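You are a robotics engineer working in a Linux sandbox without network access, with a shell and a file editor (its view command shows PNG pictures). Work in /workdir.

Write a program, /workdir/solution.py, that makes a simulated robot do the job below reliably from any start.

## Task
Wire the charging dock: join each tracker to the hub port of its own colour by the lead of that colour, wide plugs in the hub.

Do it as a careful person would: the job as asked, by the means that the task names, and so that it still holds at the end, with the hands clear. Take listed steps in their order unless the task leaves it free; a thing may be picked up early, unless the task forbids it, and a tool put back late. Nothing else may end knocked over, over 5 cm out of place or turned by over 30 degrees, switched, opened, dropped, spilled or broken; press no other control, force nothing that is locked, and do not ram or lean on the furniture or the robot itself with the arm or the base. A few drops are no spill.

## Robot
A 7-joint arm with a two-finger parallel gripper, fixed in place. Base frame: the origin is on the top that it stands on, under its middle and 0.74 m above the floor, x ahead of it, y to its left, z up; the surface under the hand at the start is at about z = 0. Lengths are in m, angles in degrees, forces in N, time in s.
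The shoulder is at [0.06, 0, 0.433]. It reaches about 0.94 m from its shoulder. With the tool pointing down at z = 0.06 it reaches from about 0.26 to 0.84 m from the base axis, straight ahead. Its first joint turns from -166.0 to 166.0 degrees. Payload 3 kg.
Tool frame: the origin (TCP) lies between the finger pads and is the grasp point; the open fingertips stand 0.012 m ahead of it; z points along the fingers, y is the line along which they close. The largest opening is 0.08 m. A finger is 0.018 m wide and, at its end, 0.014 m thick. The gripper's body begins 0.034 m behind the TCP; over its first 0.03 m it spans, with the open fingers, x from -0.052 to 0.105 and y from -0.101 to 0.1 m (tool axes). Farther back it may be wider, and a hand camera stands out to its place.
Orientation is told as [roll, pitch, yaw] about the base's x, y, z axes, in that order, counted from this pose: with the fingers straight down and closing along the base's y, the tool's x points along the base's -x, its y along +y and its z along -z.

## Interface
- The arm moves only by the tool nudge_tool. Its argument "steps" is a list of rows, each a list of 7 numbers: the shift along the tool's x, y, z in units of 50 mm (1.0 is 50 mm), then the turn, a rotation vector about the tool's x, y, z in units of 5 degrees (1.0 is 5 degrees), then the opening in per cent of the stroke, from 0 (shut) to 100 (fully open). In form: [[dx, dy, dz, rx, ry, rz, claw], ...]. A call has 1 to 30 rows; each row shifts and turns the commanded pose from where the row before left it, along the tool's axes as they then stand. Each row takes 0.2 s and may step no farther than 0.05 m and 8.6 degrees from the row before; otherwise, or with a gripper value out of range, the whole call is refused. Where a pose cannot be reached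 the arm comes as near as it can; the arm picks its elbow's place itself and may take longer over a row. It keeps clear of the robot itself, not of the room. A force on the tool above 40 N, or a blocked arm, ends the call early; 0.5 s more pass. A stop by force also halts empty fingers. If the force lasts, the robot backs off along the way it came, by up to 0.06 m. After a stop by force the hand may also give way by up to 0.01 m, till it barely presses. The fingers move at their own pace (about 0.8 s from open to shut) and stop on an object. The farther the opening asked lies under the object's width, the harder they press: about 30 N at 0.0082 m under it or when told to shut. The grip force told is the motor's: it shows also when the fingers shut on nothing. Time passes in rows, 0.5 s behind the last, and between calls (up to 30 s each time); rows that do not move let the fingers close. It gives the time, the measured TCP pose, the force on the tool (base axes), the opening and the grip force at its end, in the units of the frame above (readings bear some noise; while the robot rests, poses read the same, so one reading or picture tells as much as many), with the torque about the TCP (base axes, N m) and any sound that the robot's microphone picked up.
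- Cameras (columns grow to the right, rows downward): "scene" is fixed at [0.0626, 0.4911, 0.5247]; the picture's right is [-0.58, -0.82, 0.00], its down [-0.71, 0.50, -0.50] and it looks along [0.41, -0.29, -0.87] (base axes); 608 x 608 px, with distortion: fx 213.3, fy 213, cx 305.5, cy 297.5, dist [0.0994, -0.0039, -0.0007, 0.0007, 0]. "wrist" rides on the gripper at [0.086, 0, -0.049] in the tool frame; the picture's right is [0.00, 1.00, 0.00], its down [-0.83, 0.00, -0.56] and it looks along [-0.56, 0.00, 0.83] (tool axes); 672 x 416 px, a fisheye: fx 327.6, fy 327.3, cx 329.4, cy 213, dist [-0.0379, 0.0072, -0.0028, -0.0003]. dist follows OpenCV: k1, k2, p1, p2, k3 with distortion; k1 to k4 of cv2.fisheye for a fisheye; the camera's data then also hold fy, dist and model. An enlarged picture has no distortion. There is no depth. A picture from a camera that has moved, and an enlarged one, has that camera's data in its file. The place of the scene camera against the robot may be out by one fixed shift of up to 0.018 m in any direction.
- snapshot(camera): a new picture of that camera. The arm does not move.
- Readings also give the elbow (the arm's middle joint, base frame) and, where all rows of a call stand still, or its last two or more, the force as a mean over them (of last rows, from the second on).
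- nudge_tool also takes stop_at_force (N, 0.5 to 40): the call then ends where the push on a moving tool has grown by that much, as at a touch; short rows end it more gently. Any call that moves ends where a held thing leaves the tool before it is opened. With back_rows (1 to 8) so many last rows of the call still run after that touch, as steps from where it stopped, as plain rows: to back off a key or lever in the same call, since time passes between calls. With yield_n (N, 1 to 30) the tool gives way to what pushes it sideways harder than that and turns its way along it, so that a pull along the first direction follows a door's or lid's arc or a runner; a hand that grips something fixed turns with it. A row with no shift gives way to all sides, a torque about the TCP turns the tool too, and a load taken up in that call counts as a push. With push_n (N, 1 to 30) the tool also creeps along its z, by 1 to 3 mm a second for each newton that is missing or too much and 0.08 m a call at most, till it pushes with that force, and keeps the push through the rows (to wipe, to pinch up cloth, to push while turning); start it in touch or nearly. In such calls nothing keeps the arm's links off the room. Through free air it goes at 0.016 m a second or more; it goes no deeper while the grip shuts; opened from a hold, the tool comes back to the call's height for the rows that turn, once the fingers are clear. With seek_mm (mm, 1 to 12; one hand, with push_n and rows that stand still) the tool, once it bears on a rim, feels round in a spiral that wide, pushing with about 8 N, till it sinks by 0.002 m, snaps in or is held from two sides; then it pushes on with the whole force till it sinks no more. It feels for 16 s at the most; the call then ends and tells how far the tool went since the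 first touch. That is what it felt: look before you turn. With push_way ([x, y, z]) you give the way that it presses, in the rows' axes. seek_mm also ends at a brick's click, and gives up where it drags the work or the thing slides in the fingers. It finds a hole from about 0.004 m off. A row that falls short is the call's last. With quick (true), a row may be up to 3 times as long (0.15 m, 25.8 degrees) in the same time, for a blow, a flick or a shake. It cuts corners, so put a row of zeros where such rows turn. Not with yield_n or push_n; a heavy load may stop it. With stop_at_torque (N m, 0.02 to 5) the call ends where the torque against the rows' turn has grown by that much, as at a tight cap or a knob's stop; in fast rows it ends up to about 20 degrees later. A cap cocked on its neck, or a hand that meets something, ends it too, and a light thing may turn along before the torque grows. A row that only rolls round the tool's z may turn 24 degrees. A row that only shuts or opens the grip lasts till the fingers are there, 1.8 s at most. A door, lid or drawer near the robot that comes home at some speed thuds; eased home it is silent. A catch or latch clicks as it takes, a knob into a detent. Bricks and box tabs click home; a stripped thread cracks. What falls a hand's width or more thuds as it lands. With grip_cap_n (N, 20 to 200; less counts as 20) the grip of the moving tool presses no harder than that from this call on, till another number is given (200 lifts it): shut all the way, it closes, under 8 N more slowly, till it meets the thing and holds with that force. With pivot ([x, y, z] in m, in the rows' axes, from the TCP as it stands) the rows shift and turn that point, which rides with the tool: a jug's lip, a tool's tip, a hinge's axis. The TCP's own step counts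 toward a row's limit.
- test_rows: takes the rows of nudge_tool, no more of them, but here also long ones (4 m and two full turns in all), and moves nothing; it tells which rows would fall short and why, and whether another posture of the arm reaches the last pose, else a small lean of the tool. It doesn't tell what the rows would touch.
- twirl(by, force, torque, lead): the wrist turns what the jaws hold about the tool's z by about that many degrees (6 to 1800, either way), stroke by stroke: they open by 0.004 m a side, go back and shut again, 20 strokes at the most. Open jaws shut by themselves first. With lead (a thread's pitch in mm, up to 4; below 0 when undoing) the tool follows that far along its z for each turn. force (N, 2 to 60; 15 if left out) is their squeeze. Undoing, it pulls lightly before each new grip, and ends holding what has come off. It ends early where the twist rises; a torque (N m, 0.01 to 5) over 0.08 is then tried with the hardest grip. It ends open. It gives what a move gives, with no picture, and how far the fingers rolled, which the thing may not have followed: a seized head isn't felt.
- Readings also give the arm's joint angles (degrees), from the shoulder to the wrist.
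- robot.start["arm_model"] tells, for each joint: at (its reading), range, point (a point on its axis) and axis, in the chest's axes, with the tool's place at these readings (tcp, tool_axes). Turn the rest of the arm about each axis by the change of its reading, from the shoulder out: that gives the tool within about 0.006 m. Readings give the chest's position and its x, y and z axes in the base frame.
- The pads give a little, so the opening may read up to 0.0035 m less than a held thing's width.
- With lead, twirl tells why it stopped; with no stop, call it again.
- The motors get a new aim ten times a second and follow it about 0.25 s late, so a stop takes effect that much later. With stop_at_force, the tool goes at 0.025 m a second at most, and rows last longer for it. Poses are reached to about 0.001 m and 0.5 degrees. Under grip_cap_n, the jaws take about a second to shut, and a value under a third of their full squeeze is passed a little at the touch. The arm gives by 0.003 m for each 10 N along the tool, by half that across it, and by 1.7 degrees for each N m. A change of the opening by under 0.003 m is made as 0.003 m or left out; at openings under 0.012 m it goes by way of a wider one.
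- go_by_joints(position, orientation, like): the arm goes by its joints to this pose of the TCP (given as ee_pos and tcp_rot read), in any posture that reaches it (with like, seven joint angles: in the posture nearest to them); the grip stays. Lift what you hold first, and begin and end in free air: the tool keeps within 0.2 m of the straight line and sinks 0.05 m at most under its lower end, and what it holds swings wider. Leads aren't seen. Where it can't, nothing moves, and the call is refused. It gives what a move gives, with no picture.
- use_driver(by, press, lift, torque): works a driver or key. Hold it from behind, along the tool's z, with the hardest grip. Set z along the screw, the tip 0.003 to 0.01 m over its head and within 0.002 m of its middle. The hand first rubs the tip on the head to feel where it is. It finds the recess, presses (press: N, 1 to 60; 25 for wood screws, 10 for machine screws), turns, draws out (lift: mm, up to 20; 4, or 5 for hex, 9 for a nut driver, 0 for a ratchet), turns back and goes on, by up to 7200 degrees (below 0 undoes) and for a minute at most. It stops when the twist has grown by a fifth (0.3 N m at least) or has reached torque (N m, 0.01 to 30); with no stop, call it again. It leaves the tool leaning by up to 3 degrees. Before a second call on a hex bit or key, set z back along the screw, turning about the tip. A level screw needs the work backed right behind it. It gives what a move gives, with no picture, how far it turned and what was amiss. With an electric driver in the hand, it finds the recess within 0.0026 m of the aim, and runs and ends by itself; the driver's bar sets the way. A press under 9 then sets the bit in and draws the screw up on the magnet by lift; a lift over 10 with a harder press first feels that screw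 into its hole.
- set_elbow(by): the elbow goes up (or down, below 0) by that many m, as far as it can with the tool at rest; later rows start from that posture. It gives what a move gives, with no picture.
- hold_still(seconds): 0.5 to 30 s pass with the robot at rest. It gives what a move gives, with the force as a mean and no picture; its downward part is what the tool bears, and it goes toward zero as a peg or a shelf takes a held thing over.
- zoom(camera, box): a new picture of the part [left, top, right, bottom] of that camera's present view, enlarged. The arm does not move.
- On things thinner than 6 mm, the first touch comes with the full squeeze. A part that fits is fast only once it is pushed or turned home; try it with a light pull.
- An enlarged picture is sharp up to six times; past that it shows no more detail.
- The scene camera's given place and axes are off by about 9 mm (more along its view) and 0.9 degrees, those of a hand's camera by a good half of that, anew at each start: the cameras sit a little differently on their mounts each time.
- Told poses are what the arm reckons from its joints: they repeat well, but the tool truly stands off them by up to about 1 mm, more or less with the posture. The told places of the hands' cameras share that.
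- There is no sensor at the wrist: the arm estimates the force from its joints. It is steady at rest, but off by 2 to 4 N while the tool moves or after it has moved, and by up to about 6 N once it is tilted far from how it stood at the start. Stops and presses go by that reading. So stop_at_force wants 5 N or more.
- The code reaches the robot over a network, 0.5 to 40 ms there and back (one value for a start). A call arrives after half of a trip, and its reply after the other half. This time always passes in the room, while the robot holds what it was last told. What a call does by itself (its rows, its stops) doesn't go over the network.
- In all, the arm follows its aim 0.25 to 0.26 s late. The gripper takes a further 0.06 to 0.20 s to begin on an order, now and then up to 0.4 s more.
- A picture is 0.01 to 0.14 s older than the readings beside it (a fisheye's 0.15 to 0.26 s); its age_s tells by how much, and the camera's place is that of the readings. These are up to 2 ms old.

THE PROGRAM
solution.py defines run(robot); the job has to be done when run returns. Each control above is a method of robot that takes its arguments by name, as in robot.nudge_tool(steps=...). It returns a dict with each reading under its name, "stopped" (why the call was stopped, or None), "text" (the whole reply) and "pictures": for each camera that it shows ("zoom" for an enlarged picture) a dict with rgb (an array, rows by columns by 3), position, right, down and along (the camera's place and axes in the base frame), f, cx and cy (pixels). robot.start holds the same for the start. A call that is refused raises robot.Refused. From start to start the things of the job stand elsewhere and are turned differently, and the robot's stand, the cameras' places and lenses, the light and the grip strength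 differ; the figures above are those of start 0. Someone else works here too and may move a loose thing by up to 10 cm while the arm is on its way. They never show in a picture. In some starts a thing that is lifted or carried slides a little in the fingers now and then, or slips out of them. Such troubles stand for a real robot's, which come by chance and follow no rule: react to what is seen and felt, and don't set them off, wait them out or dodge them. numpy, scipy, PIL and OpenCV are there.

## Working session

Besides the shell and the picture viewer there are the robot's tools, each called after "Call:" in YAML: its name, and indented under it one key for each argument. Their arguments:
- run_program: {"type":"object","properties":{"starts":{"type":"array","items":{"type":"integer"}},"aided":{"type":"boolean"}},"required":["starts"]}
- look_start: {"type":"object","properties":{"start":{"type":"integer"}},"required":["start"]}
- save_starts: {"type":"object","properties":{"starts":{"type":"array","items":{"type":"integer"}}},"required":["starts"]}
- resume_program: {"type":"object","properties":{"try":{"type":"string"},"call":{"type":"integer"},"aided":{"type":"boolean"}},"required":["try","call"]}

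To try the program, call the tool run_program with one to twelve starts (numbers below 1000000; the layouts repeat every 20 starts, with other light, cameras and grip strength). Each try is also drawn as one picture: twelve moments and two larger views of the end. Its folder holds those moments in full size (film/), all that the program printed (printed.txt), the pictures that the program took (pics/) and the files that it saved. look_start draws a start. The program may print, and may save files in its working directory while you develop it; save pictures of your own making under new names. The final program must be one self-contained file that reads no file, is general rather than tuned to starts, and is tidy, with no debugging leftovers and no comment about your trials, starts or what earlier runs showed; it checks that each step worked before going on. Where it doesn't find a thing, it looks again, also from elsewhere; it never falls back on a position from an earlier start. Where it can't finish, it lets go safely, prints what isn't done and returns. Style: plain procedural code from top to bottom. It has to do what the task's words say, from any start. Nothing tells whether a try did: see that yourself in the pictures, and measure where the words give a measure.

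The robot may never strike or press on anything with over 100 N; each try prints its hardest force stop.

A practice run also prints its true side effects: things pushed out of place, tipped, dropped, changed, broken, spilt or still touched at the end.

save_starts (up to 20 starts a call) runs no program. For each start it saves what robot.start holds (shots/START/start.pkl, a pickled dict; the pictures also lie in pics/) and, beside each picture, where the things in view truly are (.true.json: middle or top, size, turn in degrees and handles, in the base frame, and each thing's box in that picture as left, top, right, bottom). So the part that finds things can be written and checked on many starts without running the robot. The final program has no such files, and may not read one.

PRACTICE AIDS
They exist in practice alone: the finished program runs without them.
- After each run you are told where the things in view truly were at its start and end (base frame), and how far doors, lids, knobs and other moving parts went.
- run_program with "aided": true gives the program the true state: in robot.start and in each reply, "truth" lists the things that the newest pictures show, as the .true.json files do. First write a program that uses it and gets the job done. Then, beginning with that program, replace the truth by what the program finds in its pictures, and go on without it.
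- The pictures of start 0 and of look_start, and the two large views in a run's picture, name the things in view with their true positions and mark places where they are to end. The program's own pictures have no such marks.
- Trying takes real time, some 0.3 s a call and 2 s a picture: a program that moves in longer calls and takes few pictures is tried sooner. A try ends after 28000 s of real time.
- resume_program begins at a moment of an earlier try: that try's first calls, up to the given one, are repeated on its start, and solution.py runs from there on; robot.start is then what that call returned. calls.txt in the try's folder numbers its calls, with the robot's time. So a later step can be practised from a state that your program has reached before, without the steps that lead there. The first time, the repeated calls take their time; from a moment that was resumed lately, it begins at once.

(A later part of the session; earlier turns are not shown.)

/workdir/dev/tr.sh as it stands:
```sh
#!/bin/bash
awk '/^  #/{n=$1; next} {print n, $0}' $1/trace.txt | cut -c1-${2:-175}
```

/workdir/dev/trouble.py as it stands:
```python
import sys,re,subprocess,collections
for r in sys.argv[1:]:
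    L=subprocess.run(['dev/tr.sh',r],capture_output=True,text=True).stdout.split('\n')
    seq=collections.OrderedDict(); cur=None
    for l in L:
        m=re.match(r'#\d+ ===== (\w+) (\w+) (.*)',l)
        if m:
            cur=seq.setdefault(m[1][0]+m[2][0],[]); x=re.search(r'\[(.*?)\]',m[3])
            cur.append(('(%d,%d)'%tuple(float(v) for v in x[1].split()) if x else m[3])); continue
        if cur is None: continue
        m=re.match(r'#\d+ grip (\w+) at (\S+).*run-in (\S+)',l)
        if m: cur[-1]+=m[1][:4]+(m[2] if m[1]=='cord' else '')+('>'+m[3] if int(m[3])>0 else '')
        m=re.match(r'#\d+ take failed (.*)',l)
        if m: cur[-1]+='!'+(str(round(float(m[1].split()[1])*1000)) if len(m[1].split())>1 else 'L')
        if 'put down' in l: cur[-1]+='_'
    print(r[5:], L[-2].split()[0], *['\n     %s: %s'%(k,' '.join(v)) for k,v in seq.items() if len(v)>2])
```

Call:
run_program:
  starts: [352,370,356,377,369,264,342,378,351,360,363,330]

```text
start 352: the program ran to its end; ended at 495 s after 342 calls; force stops 0; side effects: none; picture: runs/047_start352/film.png
truly, at the start (base frame, m): red lead middle [0.545, 0.437, 0.003]; wide red plug middle [0.608, 0.361, 0.005], turned -162.0 degrees; narrow red plug middle [0.555, 0.328, 0.005], turned -163.0 degrees; yellow lead middle [0.497, 0.455, 0.003]; wide yellow plug middle [0.496, 0.351, 0.005], turned 166.0 degrees; narrow yellow plug middle [0.441, 0.369, 0.005], turned 162.0 degrees; green lead middle [0.393, 0.397, 0.002]; wide green plug middle [0.415, 0.296, 0.005], turned 176.0 degrees; narrow green plug middle [0.356, 0.301, 0.005], turned 176.0 degrees; blue lead middle [0.225, 0.413, 0.002]; wide blue plug middle [0.253, 0.313, 0.005], turned 178.0 degrees; narrow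 blue plug middle [0.193, 0.316, 0.005], turned 178.0 degrees; white lead middle [0.104, 0.513, 0.002]; wide white plug middle [0.162, 0.426, 0.005], turned -163.0 degrees; narrow white plug middle [0.104, 0.41, 0.005], turned -163.0 degrees; cooler middle [-0.059, 0.443, 0.053], turned -180.0 degrees
truly, at the end (base frame, m): red lead middle [0.436, 0.358, 0.027]; wide red plug middle [0.346, 0.285, 0.034], turned 180.0 degrees; narrow red plug middle [0.493, 0.286, 0.034], turned -180.0 degrees; yellow lead middle [0.471, 0.36, 0.022]; wide yellow plug middle [0.375, 0.286, 0.034], turned 180.0 degrees; narrow yellow plug middle [0.565, 0.286, 0.033], turned -179.0 degrees; green lead middle [0.217, 0.37, 0.017]; wide green plug middle [0.317, 0.285, 0.034], turned -179.0 degrees; narrow green plug middle [0.114, 0.286, 0.034], turned 179.0 degrees; blue lead middle [0.341, 0.375, 0.017]; wide blue plug middle [0.432, 0.285, 0.034], turned -178.0 degrees; narrow blue plug middle [0.258, 0.286, 0.034], turned 178.0 degrees; white lead middle [0.295, 0.367, 0.022]; wide white plug middle [0.404, 0.285, 0.034], turned -180.0 degrees; narrow white plug middle [0.185, 0.286, 0.033], turned 180.0 degrees
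All five leads are plugged in.
real s 961 cpu 80.7

start 370: the program ran to its end; ended at 375 s after 247 calls; force stops 2, the hardest at 40 N; side effects: none; picture: runs/047_start370/film.png
truly, at the start (base frame, m): red lead middle [0.599, 0.448, 0.002]; wide red plug middle [0.572, 0.347, 0.005], turned 148.0 degrees; narrow red plug middle [0.522, 0.38, 0.005], turned 148.0 degrees; yellow lead middle [0.457, 0.48, 0.002]; wide yellow plug middle [0.467, 0.376, 0.005], turned 169.0 degrees; narrow yellow plug middle [0.408, 0.389, 0.005], turned 169.0 degrees; green lead middle [0.366, 0.363, 0.003]; wide green plug middle [0.442, 0.295, 0.005], turned 169.0 degrees; narrow green plug middle [0.383, 0.308, 0.005], turned 169.0 degrees; blue lead middle [0.329, 0.463, 0.002]; wide blue plug middle [0.344, 0.36, 0.005], turned 171.0 degrees; narrow blue plug middle [0.285, 0.37, 0.005], turned 171.0 degrees; white lead middle [0.08, 0.46, 0.002]; wide white plug middle [0.131, 0.369, 0.005], turned -167.0 degrees; narrow white plug middle [0.072, 0.357, 0.005], turned -167.0 degrees; cooler middle [-0.058, 0.443, 0.053], turned 180.0 degrees
truly, at the end (base frame, m): red lead middle [0.421, 0.364, 0.019]; wide red plug middle [0.346, 0.284, 0.034], turned 180.0 degrees; narrow red plug middle [0.492, 0.286, 0.033], turned -178.0 degrees; yellow lead middle [0.469, 0.353, 0.02]; wide yellow plug middle [0.375, 0.284, 0.034], turned 180.0 degrees; narrow yellow plug middle [0.564, 0.286, 0.033], turned -179.0 degrees; green lead middle [0.196, 0.36, 0.017]; wide green plug middle [0.317, 0.285, 0.034], turned -180.0 degrees; narrow green plug middle [0.114, 0.286, 0.034], turned 177.0 degrees; blue lead middle [0.344, 0.355, 0.018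]; wide blue plug middle [0.433, 0.285, 0.033], turned 1.0 degrees; narrow blue plug middle [0.258, 0.286, 0.033], turned -1.0 degrees; white lead middle [0.294, 0.366, 0.019]; wide white plug middle [0.404, 0.284, 0.034], turned -180.0 degrees; narrow white plug middle [0.185, 0.286, 0.033], turned 180.0 degrees; cooler middle [-0.058, 0.443, 0.053], turned 180.0 degrees
All five leads are plugged in.
real s 715 cpu 65.1

start 356: the program ran to its end; ended at 359 s after 218 calls; force stops 1, the hardest at 40 N; side effects: none; picture: runs/047_start356/film.png
truly, at the start (base frame, m): red lead middle [0.571, 0.475, 0.002]; wide red plug middle [0.604, 0.376, 0.005], turned -179.0 degrees; narrow red plug middle [0.544, 0.376, 0.005], turned -179.0 degrees; yellow lead middle [0.498, 0.401, 0.002]; wide yellow plug middle [0.51, 0.298, 0.005], turned 170.0 degrees; narrow yellow plug middle [0.451, 0.31, 0.005], turned 170.0 degrees; green lead middle [0.354, 0.394, 0.002]; wide green plug middle [0.381, 0.294, 0.005], turned 179.0 degrees; narrow green plug middle [0.321, 0.296, 0.005], turned 179.0 degrees; blue lead middle [0.276, 0.395, 0.002]; wide blue plug middle [0.285, 0.292, 0.005], turned 168.0 degrees; narrow blue plug middle [0.227, 0.305, 0.005], turned 168.0 degrees; white lead middle [0.046, 0.445, 0.002]; wide white plug middle [0.11, 0.363, 0.005], turned -159.0 degrees; narrow white plug middle [0.054, 0.342, 0.005], turned -159.0 degrees; cooler middle [-0.059, 0.443, 0.053], turned 180.0 degrees
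truly, at the end (base frame, m): red lead middle [0.42, 0.363, 0.019]; wide red plug middle [0.346, 0.285, 0.034], turned 180.0 degrees; narrow red plug middle [0.492, 0.286, 0.034], turned -178.0 degrees; yellow lead middle [0.469, 0.353, 0.019]; wide yellow plug middle [0.375, 0.285, 0.034], turned 180.0 degrees; narrow yellow plug middle [0.564, 0.286, 0.034], turned -177.0 degrees; green lead middle [0.218, 0.369, 0.017]; wide green plug middle [0.317, 0.285, 0.034], turned -180.0 degrees; narrow green plug middle [0.114, 0.286, 0.034], turned 177.0 degrees; blue lead middle [0.346, 0.374, 0.016]; wide blue plug middle [0.433, 0.285, 0.034], turned -179.0 degrees; narrow blue plug middle [0.258, 0.286, 0.034], turned 179.0 degrees; white lead middle [0.295, 0.367, 0.021]; wide white plug middle [0.404, 0.285, 0.034], turned -180.0 degrees; narrow white plug middle [0.185, 0.286, 0.034], turned 180.0 degrees; cooler middle [-0.059, 0.443, 0.053], turned 180.0 degrees
All five leads are plugged in.
real s 684 cpu 61.3

start 377: the program ran to its end; ended at 394 s after 262 calls; force stops 0; side effects: none; picture: runs/047_start377/film.png
truly, at the start (base frame, m): red lead middle [0.522, 0.473, 0.003]; wide red plug middle [0.595, 0.4, 0.005], turned -151.0 degrees; narrow red plug middle [0.542, 0.371, 0.005], turned -153.0 degrees; yellow lead middle [0.486, 0.473, 0.003]; wide yellow plug middle [0.489, 0.362, 0.005], turned 172.0 degrees; narrow yellow plug middle [0.436, 0.391, 0.005], turned 170.0 degrees; green lead middle [0.328, 0.407, 0.002]; wide green plug middle [0.375, 0.314, 0.005], turned -170.0 degrees; narrow green plug middle [0.316, 0.305, 0.005], turned -170.0 degrees; blue lead middle [0.238, 0.43, 0.002]; wide blue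 plug middle [0.268, 0.33, 0.005], turned 180.0 degrees; narrow blue plug middle [0.208, 0.332, 0.005], turned 180.0 degrees; white lead middle [0.141, 0.42, 0.002]; wide white plug middle [0.136, 0.316, 0.005], turned 161.0 degrees; narrow white plug middle [0.08, 0.337, 0.005], turned 161.0 degrees; cooler middle [-0.058, 0.443, 0.053], turned 180.0 degrees
truly, at the end (base frame, m): red lead middle [0.422, 0.364, 0.019]; wide red plug middle [0.346, 0.285, 0.034], turned 179.0 degrees; narrow red plug middle [0.493, 0.286, 0.034], turned -179.0 degrees; yellow lead middle [0.468, 0.358, 0.021]; wide yellow plug middle [0.375, 0.286, 0.034], turned 180.0 degrees; narrow yellow plug middle [0.565, 0.286, 0.034], turned -179.0 degrees; green lead middle [0.217, 0.371, 0.018]; wide green plug middle [0.316, 0.285, 0.033], turned -178.0 degrees; narrow green plug middle [0.114, 0.286, 0.034], turned 178.0 degrees; blue lead middle [0.339, 0.373, 0.017]; wide blue plug middle [0.433, 0.285, 0.033], turned -179.0 degrees; narrow blue plug middle [0.257, 0.286, 0.034], turned 180.0 degrees; white lead middle [0.295, 0.367, 0.021]; wide white plug middle [0.404, 0.284, 0.034], turned -180.0 degrees; narrow white plug middle [0.185, 0.286, 0.033], turned -180.0 degrees; cooler middle [-0.058, 0.443, 0.053], turned 180.0 degrees
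All five leads are plugged in.
real s 764 cpu 66.0

start 369: the program ran to its end; ended at 421 s after 256 calls; force stops 1, the hardest at 40 N; side effects: none; picture: runs/047_start369/film.png
truly, at the start (base frame, m): red lead middle [0.472, 0.412, 0.002]; wide red plug middle [0.493, 0.309, 0.005], turned 175.0 degrees; narrow red plug middle [0.433, 0.316, 0.005], turned 175.0 degrees; yellow lead middle [0.378, 0.413, 0.002]; wide yellow plug middle [0.389, 0.309, 0.005], turned 169.0 degrees; narrow yellow plug middle [0.33, 0.322, 0.005], turned 169.0 degrees; green lead middle [0.236, 0.419, 0.003]; wide green plug middle [0.28, 0.328, 0.005], turned -174.0 degrees; narrow green plug middle [0.226, 0.314, 0.005], turned -172.0 degrees; blue lead middle [0.224, 0.353, 0.002]; wide blue plug middle [0.212, 0.248, 0.005], turned 154.0 degrees; narrow blue plug middle [0.158, 0.277, 0.005], turned 160.0 degrees; white lead middle [-0.046, 0.357, 0.002]; wide white plug middle [0.034, 0.29, 0.005], turned -147.0 degrees; narrow white plug middle [-0.017, 0.258, 0.005], turned -147.0 degrees; cooler middle [-0.158, 0.393, 0.053], turned 180.0 degrees
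truly, at the end (base frame, m): red lead middle [0.32, 0.313, 0.019]; wide red plug middle [0.246, 0.234, 0.034], turned 180.0 degrees; narrow red plug middle [0.392, 0.236, 0.034], turned -178.0 degrees; yellow lead middle [0.369, 0.303, 0.019]; wide yellow plug middle [0.275, 0.235, 0.034], turned 180.0 degrees; narrow yellow plug middle [0.464, 0.236, 0.034], turned -177.0 degrees; green lead middle [0.117, 0.32, 0.018]; wide green plug middle [0.217, 0.235, 0.034], turned -179.0 degrees; narrow green plug middle [0.014, 0.236, 0.034], turned 176.0 degrees; blue lead middle [0.246, 0.324, 0.016]; wide blue plug middle [0.333, 0.235, 0.034], turned -179.0 degrees; narrow blue plug middle [0.158, 0.236, 0.034], turned 177.0 degrees; white lead middle [0.198, 0.316, 0.019]; wide white plug middle [0.304, 0.235, 0.034], turned -179.0 degrees; narrow white plug middle [0.086, 0.236, 0.034], turned 178.0 degrees; cooler middle [-0.158, 0.393, 0.053], turned 180.0 degrees
All five leads are plugged in.
real s 839 cpu 73.2

start 264: the program ran to its end; ended at 1420 s after 887 calls; force stops 1, the hardest at 40 N; side effects: none; picture: runs/047_start264/film.png
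truly, at the start (base frame, m): red lead middle [0.579, 0.437, 0.002]; wide red plug middle [0.579, 0.333, 0.005], turned 163.0 degrees; narrow red plug middle [0.522, 0.352, 0.005], turned 163.0 degrees; yellow lead middle [0.419, 0.416, 0.004]; wide yellow plug middle [0.467, 0.322, 0.005], turned -168.0 degrees; narrow yellow plug middle [0.408, 0.316, 0.005], turned -172.0 degrees; green lead middle [0.355, 0.471, 0.004]; wide green plug middle [0.347, 0.373, 0.005], turned 155.0 degrees; narrow green plug middle [0.292, 0.385, 0.005], turned 160.0 degrees; blue lead middle [0.236, 0.417, 0.002]; wide blue plug middle [0.274, 0.32, 0.005], turned -176.0 degrees; narrow blue plug middle [0.214, 0.317, 0.005], turned -176.0 degrees; white lead middle [0.136, 0.4, 0.002]; wide white plug middle [0.132, 0.296, 0.005], turned 161.0 degrees; narrow white plug middle [0.076, 0.317, 0.005], turned 161.0 degrees
truly, at the end (base frame, m): red lead middle [0.421, 0.364, 0.019]; wide red plug middle [0.347, 0.285, 0.033], turned 177.0 degrees; narrow red plug middle [0.492, 0.286, 0.034], turned -176.0 degrees; yellow lead middle [0.442, 0.328, 0.027]; wide yellow plug middle [0.375, 0.285, 0.034], turned 180.0 degrees; narrow yellow plug middle [0.564, 0.286, 0.034], turned -177.0 degrees; green lead middle [0.271, 0.425, 0.01]; wide green plug middle [0.328, 0.393, 0.005], turned -101.0 degrees; narrow green plug middle [0.144, 0.404, 0.005], turned 143.0 degrees; blue lead middle [0.34, 0.375, 0.019]; wide blue plug middle [0.432, 0.285, 0.033], turned -176.0 degrees; narrow blue plug middle [0.257, 0.286, 0.034], turned -180.0 degrees; white lead middle [0.239, 0.396, 0.033]; wide white plug middle [0.243, 0.475, 0.007], turned -110.0 degrees; narrow white plug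 middle [0.186, 0.286, 0.034], turned 178.0 degrees; cooler middle [-0.059, 0.443, 0.053], turned -180.0 degrees
Not done: these plugs are not in their ports: wide green, wide white, narrow green
real s 2839 cpu 235.0

start 342: the program ran to its end; ended at 383 s after 245 calls; force stops 1, the hardest at 40 N; side effects: none; picture: runs/047_start342/film.png
truly, at the start (base frame, m): red lead middle [0.381, 0.537, 0.0]; wide red plug middle [0.411, 0.438, 0.005], turned -180.0 degrees; narrow red plug middle [0.351, 0.439, 0.005], turned -180.0 degrees; yellow lead middle [0.427, 0.41, 0.004]; wide yellow plug middle [0.441, 0.309, 0.005], turned 171.0 degrees; narrow yellow plug middle [0.382, 0.319, 0.005], turned 171.0 degrees; green lead middle [0.283, 0.427, 0.002]; wide green plug middle [0.25, 0.329, 0.005], turned 145.0 degrees; narrow green plug middle [0.202, 0.364, 0.005], turned 145.0 degrees; blue lead middle [0.11, 0.455, 0.002]; wide blue plug middle [0.143, 0.356, 0.005], turned -179.0 degrees; narrow blue plug middle [0.083, 0.356, 0.005], turned -179.0 degrees; white lead middle [0.012, 0.473, 0.002]; wide white plug middle [0.046, 0.375, 0.005], turned -178.0 degrees; narrow white plug middle [-0.014, 0.374, 0.005], turned -178.0 degrees
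truly, at the end (base frame, m): red lead middle [0.319, 0.363, 0.019]; wide red plug middle [0.246, 0.285, 0.034], turned 179.0 degrees; narrow red plug middle [0.392, 0.286, 0.034], turned -178.0 degrees; yellow lead middle [0.38, 0.368, 0.017]; wide yellow plug middle [0.275, 0.285, 0.033], turned 179.0 degrees; narrow yellow plug middle [0.465, 0.286, 0.034], turned 0.0 degrees; green lead middle [0.119, 0.369, 0.015]; wide green plug middle [0.217, 0.285, 0.034], turned -180.0 degrees; narrow green plug middle [0.014, 0.286, 0.033], turned 178.0 degrees; blue lead middle [0.241, 0.374, 0.018]; wide blue plug middle [0.333, 0.285, 0.033], turned -179.0 degrees; narrow blue plug middle [0.157, 0.286, 0.034], turned 179.0 degrees; white lead middle [0.195, 0.367, 0.021]; wide white plug middle [0.304, 0.284, 0.034], turned -180.0 degrees; narrow white plug middle [0.085, 0.286, 0.033], turned -179.0 degrees; cooler middle [-0.158, 0.443, 0.053], turned 180.0 degrees
All five leads are plugged in.
real s 739 cpu 65.2

start 378: the program ran to its end; ended at 342 s after 216 calls; force stops 1, the hardest at 40 N; side effects: none; picture: runs/047_start378/film.png
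truly, at the start (base frame, m): red lead middle [0.468, 0.53, 0.001]; wide red plug middle [0.504, 0.432, 0.005], turned -177.0 degrees; narrow red plug middle [0.444, 0.431, 0.005], turned -177.0 degrees; yellow lead middle [0.518, 0.409, 0.004]; wide yellow plug middle [0.5, 0.308, 0.005], turned 152.0 degrees; narrow yellow plug middle [0.448, 0.336, 0.005], turned 152.0 degrees; green lead middle [0.299, 0.459, 0.002]; wide green plug middle [0.367, 0.38, 0.005], turned -155.0 degrees; narrow green plug middle [0.312, 0.358, 0.005], turned -157.0 degrees; blue lead middle [0.226, 0.482, 0.003]; wide blue plug middle [0.253, 0.38, 0.005], turned -179.0 degrees; narrow blue plug middle [0.207, 0.387, 0.005], turned -176.0 degrees; white lead middle [0.138, 0.481, 0.002]; wide white plug middle [0.148, 0.376, 0.005], turned 174.0 degrees; narrow white plug middle [0.091, 0.392, 0.005], turned 166.0 degrees
truly, at the end (base frame, m): red lead middle [0.419, 0.363, 0.021]; wide red plug middle [0.346, 0.284, 0.034], turned 180.0 degrees; narrow red plug middle [0.493, 0.286, 0.033], turned -179.0 degrees; yellow lead middle [0.472, 0.349, 0.02]; wide yellow plug middle [0.375, 0.284, 0.034], turned 180.0 degrees; narrow yellow plug middle [0.565, 0.286, 0.034], turned -179.0 degrees; green lead middle [0.222, 0.369, 0.017]; wide green plug middle [0.317, 0.285, 0.033], turned 178.0 degrees; narrow green plug middle [0.114, 0.286, 0.034], turned 179.0 degrees; blue lead middle [0.336, 0.372, 0.017]; wide blue plug middle [0.433, 0.285, 0.033], turned -179.0 degrees; narrow blue plug middle [0.257, 0.286, 0.033], turned 179.0 degrees; white lead middle [0.295, 0.367, 0.021]; wide white plug middle [0.404, 0.284, 0.034], turned -180.0 degrees; narrow white plug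 middle [0.185, 0.286, 0.033], turned -180.0 degrees
All five leads are plugged in.
real s 647 cpu 59.9

start 351: the program ran to its end; ended at 373 s after 248 calls; force stops 0; side effects: none; picture: runs/047_start351/film.png
truly, at the start (base frame, m): red lead middle [0.58, 0.464, 0.002]; wide red plug middle [0.617, 0.367, 0.005], turned -176.0 degrees; narrow red plug middle [0.557, 0.364, 0.005], turned -176.0 degrees; yellow lead middle [0.347, 0.518, 0.002]; wide yellow plug middle [0.403, 0.431, 0.005], turned -164.0 degrees; narrow yellow plug middle [0.345, 0.415, 0.005], turned -164.0 degrees; green lead middle [0.432, 0.417, 0.004]; wide green plug middle [0.469, 0.32, 0.005], turned -178.0 degrees; narrow green plug middle [0.409, 0.319, 0.005], turned -178.0 degrees; blue lead middle [0.186, 0.418, 0.002]; wide blue plug middle [0.258, 0.342, 0.005], turned -154.0 degrees; narrow blue plug middle [0.203, 0.317, 0.005], turned -154.0 degrees; white lead middle [0.074, 0.415, 0.002]; wide white plug middle [0.125, 0.324, 0.005], turned -167.0 degrees; narrow white plug middle [0.066, 0.312, 0.005], turned -167.0 degrees
truly, at the end (base frame, m): red lead middle [0.421, 0.363, 0.019]; wide red plug middle [0.346, 0.285, 0.034], turned 179.0 degrees; narrow red plug middle [0.493, 0.286, 0.034], turned -179.0 degrees; yellow lead middle [0.468, 0.356, 0.023]; wide yellow plug middle [0.375, 0.284, 0.034], turned 180.0 degrees; narrow yellow plug middle [0.564, 0.286, 0.034], turned -178.0 degrees; green lead middle [0.215, 0.37, 0.019]; wide green plug middle [0.317, 0.285, 0.034], turned -178.0 degrees; narrow green plug middle [0.113, 0.286, 0.034], turned 179.0 degrees; blue lead middle [0.341, 0.374, 0.016]; wide blue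 plug middle [0.433, 0.285, 0.033], turned -179.0 degrees; narrow blue plug middle [0.257, 0.287, 0.033], turned 180.0 degrees; white lead middle [0.296, 0.366, 0.02]; wide white plug middle [0.404, 0.285, 0.034], turned -179.0 degrees; narrow white plug middle [0.185, 0.286, 0.034], turned 180.0 degrees; cooler middle [-0.058, 0.443, 0.053], turned 180.0 degrees
All five leads are plugged in.
real s 737 cpu 61.8

start 360: the program ran to its end; ended at 439 s after 298 calls; force stops 1, the hardest at 40 N; side effects: none; picture: runs/047_start360/film.png
truly, at the start (base frame, m): red lead middle [0.527, 0.468, 0.002]; wide red plug middle [0.518, 0.364, 0.005], turned 158.0 degrees; narrow red plug middle [0.463, 0.388, 0.005], turned 158.0 degrees; yellow lead middle [0.43, 0.399, 0.002]; wide yellow plug middle [0.417, 0.294, 0.005], turned 153.0 degrees; narrow yellow plug middle [0.364, 0.322, 0.005], turned 153.0 degrees; green lead middle [0.208, 0.436, 0.002]; wide green plug middle [0.264, 0.346, 0.005], turned -163.0 degrees; narrow green plug middle [0.205, 0.336, 0.005], turned -166.0 degrees; blue lead middle [0.127, 0.479, 0.002]; wide blue plug middle [0.142, 0.379, 0.005], turned 173.0 degrees; narrow blue plug middle [0.095, 0.383, 0.005], turned 172.0 degrees; white lead middle [0.001, 0.424, 0.002]; wide white plug middle [0.04, 0.328, 0.005], turned -175.0 degrees; narrow white plug middle [-0.02, 0.324, 0.005], turned -175.0 degrees; cooler middle [-0.158, 0.443, 0.053], turned 180.0 degrees
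truly, at the end (base frame, m): red lead middle [0.32, 0.363, 0.02]; wide red plug middle [0.246, 0.285, 0.034], turned 180.0 degrees; narrow red plug middle [0.392, 0.286, 0.034], turned -178.0 degrees; yellow lead middle [0.368, 0.353, 0.017]; wide yellow plug middle [0.275, 0.284, 0.034], turned 180.0 degrees; narrow yellow plug middle [0.464, 0.287, 0.033], turned -177.0 degrees; green lead middle [0.135, 0.36, 0.018]; wide green plug middle [0.217, 0.285, 0.034], turned 179.0 degrees; narrow green plug middle [0.013, 0.286, 0.034], turned 179.0 degrees; blue lead middle [0.216, 0.36, 0.022]; wide blue plug middle [0.332, 0.285, 0.034], turned -176.0 degrees; narrow blue plug middle [0.157, 0.286, 0.034], turned -180.0 degrees; white lead middle [0.196, 0.365, 0.018]; wide white plug middle [0.304, 0.284, 0.034], turned -180.0 degrees; narrow white plug middle [0.085, 0.286, 0.033], turned -179.0 degrees; cooler middle [-0.158, 0.443, 0.053], turned 180.0 degrees
All five leads are plugged in.
real s 890 cpu 71.0

start 363: the program ran to its end; ended at 362 s after 237 calls; force stops 0; side effects: none; picture: runs/047_start363/film.png
truly, at the start (base frame, m): red lead middle [0.548, 0.388, 0.002]; wide red plug middle [0.526, 0.286, 0.005], turned 151.0 degrees; narrow red plug middle [0.474, 0.317, 0.005], turned 151.0 degrees; yellow lead middle [0.382, 0.342, 0.002]; wide yellow plug middle [0.418, 0.244, 0.005], turned -176.0 degrees; narrow yellow plug middle [0.358, 0.242, 0.005], turned -176.0 degrees; green lead middle [0.271, 0.365, 0.002]; wide green plug middle [0.304, 0.266, 0.005], turned -178.0 degrees; narrow green plug middle [0.244, 0.266, 0.005], turned -178.0 degrees; blue lead middle [0.191, 0.41, 0.002]; wide blue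 plug middle [0.189, 0.306, 0.005], turned 162.0 degrees; narrow blue plug middle [0.133, 0.325, 0.005], turned 162.0 degrees; white lead middle [0.021, 0.405, 0.002]; wide white plug middle [0.078, 0.318, 0.005], turned -164.0 degrees; narrow white plug middle [0.02, 0.302, 0.005], turned -164.0 degrees
truly, at the end (base frame, m): red lead middle [0.369, 0.313, 0.02]; wide red plug middle [0.296, 0.235, 0.034], turned 179.0 degrees; narrow red plug middle [0.442, 0.236, 0.034], turned -177.0 degrees; yellow lead middle [0.419, 0.303, 0.019]; wide yellow plug middle [0.325, 0.235, 0.034], turned 179.0 degrees; narrow yellow plug middle [0.514, 0.236, 0.034], turned -176.0 degrees; green lead middle [0.183, 0.316, 0.02]; wide green plug middle [0.268, 0.235, 0.033], turned 177.0 degrees; narrow green plug middle [0.064, 0.236, 0.034], turned 176.0 degrees; blue lead middle [0.269, 0.309, 0.021]; wide blue plug middle [0.382, 0.235, 0.034], turned -176.0 degrees; narrow blue plug middle [0.206, 0.236, 0.033], turned -176.0 degrees; white lead middle [0.246, 0.315, 0.018]; wide white plug middle [0.354, 0.235, 0.034], turned -179.0 degrees; narrow white plug middle [0.135, 0.236, 0.034], turned -179.0 degrees; cooler middle [-0.108, 0.393, 0.053], turned 180.0 degrees
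All five leads are plugged in.
real s 753 cpu 61.8

start 330: the program ran to its end; ended at 603 s after 395 calls; force stops 6, the hardest at 40 N; side effects: none; picture: runs/047_start330/film.png
truly, at the start (base frame, m): red lead middle [0.599, 0.448, 0.002]; wide red plug middle [0.572, 0.347, 0.005], turned 148.0 degrees; narrow red plug middle [0.522, 0.38, 0.005], turned 148.0 degrees; yellow lead middle [0.457, 0.48, 0.002]; wide yellow plug middle [0.467, 0.376, 0.005], turned 169.0 degrees; narrow yellow plug middle [0.408, 0.389, 0.005], turned 169.0 degrees; green lead middle [0.366, 0.363, 0.003]; wide green plug middle [0.442, 0.295, 0.005], turned 169.0 degrees; narrow green plug middle [0.383, 0.308, 0.005], turned 169.0 degrees; blue lead middle [0.329, 0.463, 0.002]; wide blue plug middle [0.344, 0.36, 0.005], turned 171.0 degrees; narrow blue plug middle [0.285, 0.37, 0.005], turned 171.0 degrees; white lead middle [0.08, 0.46, 0.002]; wide white plug middle [0.131, 0.369, 0.005], turned -167.0 degrees; narrow white plug middle [0.072, 0.357, 0.005], turned -167.0 degrees
truly, at the end (base frame, m): red lead middle [0.42, 0.364, 0.019]; wide red plug middle [0.346, 0.285, 0.034], turned 179.0 degrees; narrow red plug middle [0.493, 0.286, 0.033], turned -178.0 degrees; yellow lead middle [0.47, 0.352, 0.019]; wide yellow plug middle [0.375, 0.284, 0.034], turned 180.0 degrees; narrow yellow plug middle [0.565, 0.286, 0.034], turned -179.0 degrees; green lead middle [0.207, 0.367, 0.017]; wide green plug middle [0.318, 0.285, 0.034], turned 178.0 degrees; narrow green plug middle [0.116, 0.287, 0.034], turned 171.0 degrees; blue lead middle [0.348, 0.373, 0.015]; wide blue plug middle [0.432, 0.285, 0.033], turned -178.0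 degrees; narrow blue plug middle [0.258, 0.286, 0.034], turned 178.0 degrees; white lead middle [0.314, 0.347, 0.035]; wide white plug middle [0.404, 0.284, 0.034], turned 0.0 degrees; narrow white plug middle [0.185, 0.286, 0.035], turned -180.0 degrees; cooler middle [-0.058, 0.443, 0.053], turned 180.0 degrees
All five leads are plugged in.
real s 1116 cpu 100.5
```

```bash
cd /workdir; python3 dev/trouble.py runs/047_*; dev/tr.sh runs/047_start264 150 | grep -v "in hand\|^#[0-9]* press True\| seat " | sed -n 5,260p
```

```text
047_start264 #887 
     ww: (-244,23)body_ (-226,140)coll (26,22)any_ (-160,99)coll>23!8 (-161,93)coll_ (44,184)coll>48!15 (56,168)any_ (-64,225)cord-96 (-37,186)cord-64!0 
     gn: (-83,112)body unplug_ (-44,76)roll!L 
     gw: (-28,70)body>14!L (-28,70)body>14!L (-28,70)body>14!L (-28,70)any_ (-36,59)body>14 (-64,99)cord-20_ (-164,120)coll>23!3 (-151,119)coll_ (-202,87)cord-44!0 (-210,91)cord-108!3 (25,104)cord-132!0 (21,100) (23,101)cord-148 (-40,78)any_ (-98,134)any_ (1,93)any_ (-142,126)any_ (31,188)any_ (-29,130)cord-68 
     yn: (14,52)body_ (-68,143)roll!2 (-35,103)body>34!L (-60,139)roll!3 (18,44)body 
     yw: (11,83)cord-88 (-34,114)cord-92 (-58,134)any_ (92,167)coll>35!15 (81,162)any_ (126,102)coll>11 
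     bn: (-161,20)body proud (-159,122)body 
     wn: (-250,87)cord-32_ (1,142)body>14!L (0,143)body>13!L (42,142) (-1,139)coll>12!11 (1,146)any_ (21,173)body
047_start330 #395 
     gn: (7,36)body (-270,42)body!14 (-270,40)body!13 (-267,35)body proud 
     bw: (-77,83)coll!L (-76,82)cord-16_ (-5,61)body 
     ww: (-243,96)coll>36!15 (-242,96)any_ (-232,124)coll>24!8 (-229,127)coll>24!8 (-222,129)any_ (-247,150)coll
047_start342 #245
047_start351 #248
047_start352 #342 
     yn: (65,96)body proud proud!0 proud_ (211,73)body 
     rn: (168,47)body proud!0 proud!0 proud!0 proud_ (122,98)coll
047_start356 #218
047_start360 #298 
     ww: (-234,55)cord-16_ (-169,61)coll>24!15 (-170,62)any_ (-110,172)coll 
     wn: (-203,70)cord-40!0 (-203,71)cord-40!0 (-201,70)body
047_start363 #237
047_start369 #256
047_start370 #247 
     bw: (-80,77)cord-20_ (13,62)roll_ (-35,123)body 
     ww: (-243,96)coll>36!15 (-241,98)any_ (-198,61)coll
047_start377 #262 
     rn: (163,69)cord-88 (96,97)cord-28_ (122,170)body
047_start378 #216
#14 {('green', 'wide'): -0.058, ('red', 'wide'): -0.029, ('yellow', 'wide'): 0.0, ('white', 'wide'): 0.029, ('blue', 'wide'): 0.058, ('red', 'narrow')
#20 survey [('rw', 0.91, 203, 62, -17), ('rn', 0.88, 145, 79, -17), ('yw', 0.78, 90, 51, 13), ('gw', 0.7, -29, 102, -25), ('gn', 0.7, -85, 113, -20), 
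#26 survey [('rw', 0.7, 202, 62, -17), ('rn', 0.7, 145, 80, -17), ('yw', 0.41, 86, 78, 16), ('yn', 0.7, 31, 44, 8), ('gw', 0.7, -30, 103, -24), ('gn',
#28 ===== white wide 0.98 [-244.3   23.8] -19 False 0.34
#29 grip body at 0 tilt 25 turn 0 roll 4 open 22 run-in 0 out [0. 2.] price 0.17 refused 0
#34 put down [-230.  145.] 0
#40 ===== green narrow 0.96 [-83.9 112.6] -20 False -0.51
#41 grip body at 0 tilt 25 turn 0 roll 0 open 18 run-in 0 out [0. 0.] price 1.13 refused 0
#48 seek snap -1.8 [-0.0004, -0.0055, 0.0008]
#56 ===== green wide 0.98 [-28.9  70.3] 35 False 0.34
#57 grip body at -3 tilt 25 turn 0 roll 0 open 22 run-in 14 out [0. 0.] price 1.99 refused 0
#59 take failed 3.2
#66 survey [('rw', 0.9, 203, 62, -17), ('rn', 0.86, 145, 80, -17), ('yw', 0.72, 72, 65, 48), ('yn', 0.7, 24, 40, 45), ('gw', 0.7, -29, 70, 36), ('bw',
#68 ===== green wide 0.98 [-28.8  70.4] 36 False 0.6
#69 grip body at -3 tilt 14 turn 0 roll -4 open 22 run-in 14 out [0. 0.] price 3.12 refused 0
#71 take failed 2.4
#74 ===== green wide 0.98 [-28.4  70.3] 37 False 0.6
#75 grip body at -2 tilt 35 turn 0 roll 0 open 22 run-in 14 out [0. 0.] price 4.26 refused 0
#77 take failed 2.9
#84 survey [('rw', 0.9, 202, 62, -17), ('rn', 0.87, 145, 80, -17), ('yw', 0.72, 71, 65, 49), ('yn', 0.7, 24, 41, 47), ('gw', 0.7, -29, 70, 37), ('bw',
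#86 ===== green wide 0.98 [-28.8  70.3] 37 False 0.35
#87 grip any at 10 tilt 30 turn 0 roll 0 open 22 run-in 0 out [0. 0.] price 5.02 refused 0
#91 put down [-200.   80.] 0
#100 survey [('rw', 0.9, 203, 61, -17), ('rn', 0.87, 145, 79, -17), ('yw', 0.75, 67, 67, 53), ('yn', 0.53, 19, 44, 59), ('gw', 0.7, -37, 59, 41), ('bw
#102 ===== green wide 0.97 [-36.5  59.6] 41 False 0.36
#103 grip body at -3 tilt 7 turn 10 roll -8 open 26 run-in 14 out [0. 0.] price 2.50 refused 0
#116 survey [('rw', 0.89, 203, 61, -17), ('rn', 0.86, 145, 79, -17), ('yw', 0.76, 50, 74, 60), ('yn', 0.7, 14, 53, 72), ('gw', 0.7, -53, 56, 43), ('bw
#118 ===== yellow narrow 0.81 [14.7 52.6] 73 False -0.2
#119 grip body at 0 tilt 14 turn 0 roll -11 open 18 run-in 0 out [0. 0.] price 0.33 refused 0
#123 put down [-65. 120.] 0
#133 ===== yellow narrow 0.5 [-68.9 143.5] -122 True -0.05
#134 grip rolling at -1 tilt 2 turn 0 roll -16 open 13 run-in 0 out [12. -8.] price 0.50 refused 0
#139 take failed 1.6 0.0024
#143 ===== yellow narrow 0.72 [-35.7 103.5] 37 False -0.1
#144 grip body at -3 tilt 25 turn 0 roll 0 open 18 run-in 34 out [0. 0.] price 1.35 refused 0
#146 take failed 8.9
#149 ===== yellow narrow 0.51 [-60.8 139.1] 47 True -0.05
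#150 grip rolling at -1 tilt 2 turn 0 roll -16 open 13 run-in 0 out [-10.   9.] price 0.50 refused 0
#155 take failed 1.8 0.0026
#159 ===== yellow wide 0.0 [11.4 83.6] 64 False 0.0
#160 grip cord at -88 tilt 7 turn -22 roll 0 open 12 run-in 0 out [ 7. 29.] price 6.18 refused 0
#162 arch 0.93 [ 0. -0.  1.]
#178 survey [('rw', 0.9, 203, 62, -18), ('rn', 0.87, 145, 79, -17), ('yw', 0.59, -24, 119, -138), ('yn', 0.7, -41, 94, 33), ('gw', 0.7, -60, 62, 48), 
#180 ===== blue wide 0.96 [-102.3   48.8] 6 False 0.39
#181 grip body at 0 tilt 14 turn 0 roll 0 open 22 run-in 0 out [0. 0.] price 0.00 refused 0
#195 ===== blue narrow 0.87 [-161.    20.6] -47 False -0.38
#196 grip body at -5 tilt 14 turn 10 roll 11 open 22 run-in 0 out [0. 0.] price 0.75 refused 0
#203 press False True 0.011 [-2.4, 20.7, -1.8]
#204 short 2.8
#217 survey [('rw', 0.9, 203, 62, -18), ('rn', 0.87, 145, 80, -17), ('yw', 0.7, -17, 117, 44), ('yn', 0.7, -30, 99, 39), ('gw', 0.7, -37, 75, 44), ('w
#219 ===== red narrow 0.93 [144.8  80.5] -17 False -0.49
#220 grip body at 0 tilt 14 turn 0 roll 0 open 18 run-in 0 out [0. 0.] price 0.00 refused 0
#234 ===== red wide 0.93 [200.6  59. ] 6 False 0.38
#235 grip body at 0 tilt 14 turn 0 roll 0 open 22 run-in 0 out [0. 0.] price 0.00 refused 0
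#243 seek snap -0.7 [-0.0001, -0.0066, 0.0013]
#249 ===== white wide 0.7 [-226.6  140.2] 26 False 0.27
#250 grip collar at -23 tilt 7 turn 0 roll 0 open 12 run-in -2 out [-14.  28.] price 0.50 refused 0
#260 press False True 0.005 [1.8, 32.1, 3.0]
#261 short 4.5
#262 press False False 0.0053 [0.2, 1.9, 1.4]
#272 survey [('yw', 0.7, -16, 116, 47), ('yn', 0.64, -24, 95, 39), ('gw', 0.66, -32, 70, 51), ('ww', 0.63, 27, 24, 23), ('wn', 0.66, -250, 79, -69)]
#276 ===== white wide 0.91 [26.7 22.6] 26 False 0.33
#277 grip any at -12 tilt 7 turn 0 roll -8 open 22 run-in 0 out [0. 3.] price 3.52 refused 0
#282 put down [-155.  100.] 17
#292 survey [('yw', 0.7, -18, 115, 48), ('yn', 0.7, -25, 93, 40), ('gw', 0.7, -33, 68, 51), ('ww', 0.7, -168, 100, 41), ('wn', 0.64, -259, 91, -67)]
#294 ===== white wide 0.85 [-160.8   99.8] 40 False 0.19
#295 grip collar at -23 tilt 7 turn 0 roll 0 open 22 run-in 23 out [0. 0.] price 1.28 refused 0
#299 take failed 0.3 0.0077
#304 ===== white wide 0.91 [-161.8   93. ] 41 False 0.46
#305 grip collar at -23 tilt 7 turn 0 roll 0 open 12 run-in -2 out [0. 0.] price 2.85 refused 0
#313 put down [-140.  100.] 17
#321 ===== white narrow 0.59 [-250.7   87.9] -64 True -0.11
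#322 grip cord at -32 tilt 7 turn 4 roll 0 open 12 run-in 0 out [53. 28.] price 3.91 refused 0
#324 arch 0.95 [-0. -0.  7.]
#329 put down [-260.  145.] -17
#338 ===== green wide 0.8 [-64.8  99.3] 51 False 0.8
#339 grip cord at -20 tilt 7 turn 0 roll 0 open 12 run-in 0 out [-47.  37.] price 4.78 refused 0
#341 arch 0.93 [0. 0. 3.]
#346 put down [-170.  120.] 17
#357 survey [('yw', 0.7, -57, 136, 56), ('yn', 0.64, -92, 128, 32), ('gw', 0.7, -165, 121, 15), ('wn', 0.7, -171, 61, -1)]
#359 ===== green wide 0.95 [-164.3  120.8] 15 False 0.3
#360 grip collar at -24 tilt 7 turn 8 roll 0 open 25 run-in 23 out [-14.  52.] price 1.78 refused 0
#364 take failed 0.3 0.0029
#367 pat 5.3
#374 survey [('yw', 0.7, -58, 136, 57), ('yn', 0.64, -90, 126, 35), ('gw', 0.7, -154, 121, 29), ('ww', 0.7, -175, 64, -13), ('wn', 0.51, -187, 123, -1
#376 ===== green wide 0.96 [-151.8  119.6] 29 False 0.35
#377 grip collar at -23 tilt 7 turn 0 roll 0 open 12 run-in -2 out [-26.  45.] price 4.06 refused 0
#387 press False False 0.0055 [1.7, 2.0, -2.5]
#387 short 5.9
#391 press False False 0.0055 [1.6, 0.8, 0.5]
#391 short 10.2
#395 seek  9.2 [-0.0002, -0.0001, -0.0014]
#397 press False True 0.005 [1.5, 2.3, 0.9]
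#398 short -15.5
#400 put down [-200.  120.] 17
#410 survey [('yw', 0.7, -39, 137, 71), ('yn', 0.64, -67, 123, 40), ('gw', 0.7, -206, 89, 16), ('ww', 0.81, 108, 209, -104), ('wn', 0.65, -245, 208, -
#412 ===== green wide 0.96 [-202.7   87.2] -37 False 0.51
#413 grip cord at -44 tilt 7 turn -32 roll 0 open 12 run-in 0 out [26. 54.] price 5.51 refused 0
#415 arch 0.91 [-3. -2. 23.]
#418 take failed 5.1 0.0
#427 survey [('yw', 0.7, -39, 138, 71), ('yn', 0.69, -59, 120, 51), ('gw', 0.7, -208, 89, -39), ('wn', 0.44, 154, 172, -172)]
#429 ===== green wide 0.56 [-210.4   91.2] -47 False -0.56
#430 grip cord at -108 tilt 20 turn 60 roll 0 open 12 run-in 0 out [ 16. -25.] price 6.29 refused 0
#432 arch 0.9 [-4.  0. 15.]
#435 take failed 1.2 0.0031
#440 ===== yellow wide 0.0 [-34.1 114.2] 63 False 0.0
#441 grip cord at -92 tilt 7 turn 18 roll 0 open 12 run-in 0 out [-21. -22.] price 4.88 refused 0
#443 arch 0.94 [ 0. -0.  5.]
#453 ===== yellow wide 0.73 [-58.  134.1] 87 False 0.57
#454 grip any at 20 tilt 7 turn 15 roll 0 open 28 run-in 0 out [0. 0.] price 4.89 refused 0
#458 put down [100. 170.] 34
#464 ===== yellow wide 0.69 [ 92.3 167.8] 71 False 0.69
#465 grip collar at -23 tilt 7 turn 0 roll 0 open 22 run-in 35 out [0. 0.] price 1.52 refused 0
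#469 take failed 1.2 0.0151
#476 ===== yellow narrow 0.79 [18.7 44.4] 16 False -0.17
#477 grip body at 0 tilt 14 turn 0 roll 0 open 18 run-in 0 out [0. 0.] price 0.00 refused 0
#485 seek  3.4 [0.0001, -0.002, -0.0016]
#487 press False True 0.0115 [3.8, 16.2, -8.3]
#488 short 3.6
#492 seek snap -0.8 [0.0001, -0.0062, 0.0025]
#500 ===== yellow wide 0.8 [ 81.5 162.7] 81 False 0.53
#501 grip any at 20 tilt 30 turn 0 roll 0 open 22 run-in 0 out [0. 0.] price 3.72 refused 0
#505 put down [130. 100.] 0
#511 ===== yellow wide 0.78 [126.4 102.6] 23 False 0.44
#512 grip collar at -23 tilt 7 turn 0 roll 0 open 22 run-in 11 out [0. 0.] price 0.99 refused 0
#528 ===== white wide 0.85 [ 44.4 184.3] -146 False 0.32
#529 grip collar at -23 tilt 7 turn 0 roll 0 open 22 run-in 48 out [ 30. -44.] price 2.37 refused 0
#533 take failed 0.1 0.0151
#546 survey [('gw', 0.61, 26, 103, 115), ('ww', 0.7, 56, 169, -156)]
#548 ===== green wide 0.76 [ 25.1 104.8] 113 False 0.16
#549 grip cord at -132 tilt 7 turn -50 roll 0 open 18 run-in 0 out [-65.  26.] price 8.98 refused 0
#551 arch 0.4 [-1.  0.  1.]
#554 take failed 2.8 0.0
#559 ===== white narrow 0.66 [  1.3 142.8] -90 False -0.13
#560 grip body at -3 tilt 14 turn 0 roll 0 open 18 run-in 14 out [0. 0.] price 2.26 refused 0
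#562 take failed 3.4
#565 ===== white narrow 0.72 [ -0.2 143.4] -92 False 0.09
#566 grip body at -3 tilt 25 turn -10 roll 0 open 22 run-in 13 out [0. 0.] price 3.16 refused 0
#568 take failed 3.2
#577 survey [('gw', 0.68, 20, 98, 118)]
#579 ===== green wide 0.7 [ 21.  100.3] 116 False 0.17
#581 ===== green narrow unplug
#587 put down [-260.  100.] -52
#603 survey [('gw', 0.67, 21, 99, 119), ('gn', 0.7, -262, 102, -44), ('ww', 0.8, 55, 169, -160)]
#605 ===== blue narrow proud
#611 press False False 0.0048 [0.7, -3.9, 1.9]
#617 ===== green wide 0.74 [ 23.4 101.1] 118 False 0.11
#618 grip cord at -148 tilt 20 turn -50 roll 0 open 12 run-in 0 out [-70.  -3.] price 9.73 refused 0
#620 arch 0.88 [ 1. -1.  3.]
#630 ===== green narrow 0.56 [-44.9  76.7] 103 True -0.05
#631 grip rolling at 1 tilt 16 turn 0 roll -16 open 13 run-in 0 out [-14.  -3.] price 1.20 refused 0
#635 take failed 11.6
#638 ===== green wide 0.75 [-40.2  78.7] 109 True -0.05
#639 grip any at -12 tilt 7 turn -180 roll 8 open 15 run-in 0 out [-18.  -6.] price 4.72 refused 0
#644 put down [-95. 145.] 34
#656 ===== blue narrow 0.86 [-159.5  122.6] -40 False -0.28
#657 grip body at 0 tilt 14 turn 0 roll 0 open 18 run-in 0 out [0. 0.] price 0.00 refused 0
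#664 seek snap -1.8 [0.0003, -0.0066, 0.0035]
#674 survey [('gw', 0.64, -102, 135, 84), ('gn', 0.7, -296, 77, 0), ('ww', 0.76, 55, 170, -160)]
#682 survey [('gw', 0.64, -101, 135, 85), ('gn', 0.7, -297, 78, 0), ('ww', 0.72, 55, 170, -161)]
#684 ===== white wide 0.74 [ 56.7 168.8] -161 False 0.36
#685 grip any at 10 tilt 30 turn 15 roll 0 open 28 run-in 0 out [0. 0.] price 3.83 refused 1
#689 put down [130. 170.] 17
#697 ===== white narrow 0.0 [ 42.7 142.1] 91 False 0.0
#703 survey [('gw', 0.61, -103, 135, 83), ('gn', 0.7, -296, 78, 0), ('ww', 0.79, 130, 183, -27), ('wn', 0.7, 0, 140, -83)]
#705 ===== white narrow 0.79 [ -1.1 139. ] -84 False 0.1
#706 grip collar at -23 tilt 7 turn 0 roll 0 open 18 run-in 12 out [33.  4.] price 3.45 refused 0
#710 take failed 2.4 0.0113
#715 ===== white narrow 0.74 [  1.  146.4] -85 False 0.05
#716 grip any at -12 tilt 7 turn 0 roll 0 open 18 run-in 0 out [25.  2.] price 3.50 refused 0
#721 put down [ 25. 170.] -17
#727 ===== white narrow 0.6 [ 21.  173.9] -45 False -0.02
#728 grip body at 0 tilt 25 turn 0 roll 0 open 18 run-in 0 out [0. 0.] price 0.09 refused 0
#736 seek snap -1.0 [-0.0007, -0.0066, -0.0027]
#746 survey [('gw', 0.65, -100, 135, 85), ('gn', 0.7, -296, 77, 0), ('ww', 0.7, -12, 163, 36)]
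#754 survey [('gw', 0.64, -101, 135, 85), ('gn', 0.7, -297, 78, 0), ('ww', 0.7, -12, 163, 36)]
#762 survey [('gw', 0.65, -101, 135, 85), ('gn', 0.7, -296, 78, 0), ('ww', 0.7, -13, 163, 36)]
#764 ===== white wide 0.0 [-64.2 225.3] 111 False 0.0
#765 grip cord at -96 tilt 20 turn -175 roll 0 open 12 run-in 0 out [  0. -30.] price 3.91 refused 0
#767 arch 0.63 [-1. -5. 13.]
#781 survey [('gw', 0.62, -101, 136, 84), ('gn', 0.7, -296, 78, 0), ('ww', 0.7, -7, 156, 46)]
#789 survey [('gw', 0.61, -103, 136, 85), ('gn', 0.7, -296, 78, 0), ('ww', 0.61, -9, 156, 45)]
#797 survey [('gw', 0.62, -102, 136, 85), ('gn', 0.7, -296, 78, 0), ('ww', 0.7, -8, 156, 46)]
#799 ===== white wide 0.0 [-37.9 186.7] 56 False 0.0
#800 grip cord at -64 tilt 20 turn 27 roll 0 open 12 run-in 0 out [-53.  28.] price 4.05 refused 0
#802 arch 0.57 [-0. -1.  3.]
#805 take failed 3.2 0.0
#814 survey [('gw', 0.62, -102, 135, 84), ('gn', 0.7, -296, 77, 0), ('ww', 0.7, -7, 155, 47)]
#822 survey [('gw', 0.63, -103, 135, 84), ('gn', 0.7, -297, 78, 0), ('ww', 0.7, -7, 154, 48)]
#824 ===== green wide 0.54 [-98.3 134.1] 84 True -0.05
#825 grip any at -12 tilt 7 turn -14 roll 0 open 21 run-in 0 out [-11.   1.] price 3.85 refused 0
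#830 put down [-230.  170.] 0
#840 survey [('gw', 0.7, 2, 93, -55), ('gn', 0.63, -292, 93, -8), ('ww', 0.7, -17, 175, -180)]
#842 ===== green wide 0.92 [ 1.9 93. ] -49 False 0.35
#843 grip any at -12 tilt 7 turn 0 roll 0 open 22 run-in 0 out [22. 19.] price 12.86 refused 0
#848 put down [-140.  120.] 34
#854 ===== green wide 0.76 [-142.2  126.9] 1 True -0.05
#855 grip any at -12 tilt 30 turn 0 roll 0 open 15 run-in 0 out [0. 0.] price 3.73 refused 0
#859 put down [ 40. 170.] 52
#865 ===== green wide 0.67 [ 31.8 188. ] 75 True 0.2
#866 grip any at 10 tilt 30 turn 0 roll 0 open 15 run-in 0 out [0. 0.] price 4.19 refused 0
#870 put down [-35. 120.] 34
#876 ===== green wide 0.53 [-29.5 130.7] 21 True -0.05
#877 grip cord at -68 tilt 20 turn -102 roll 0 open 12 run-in 0 out [-69.   9.] price 4.97 refused 0
#879 arch 0.92 [ 1. -0.  5.]
#887 Not done: these plugs are not in their ports: wide green, wide white, narrow green
```

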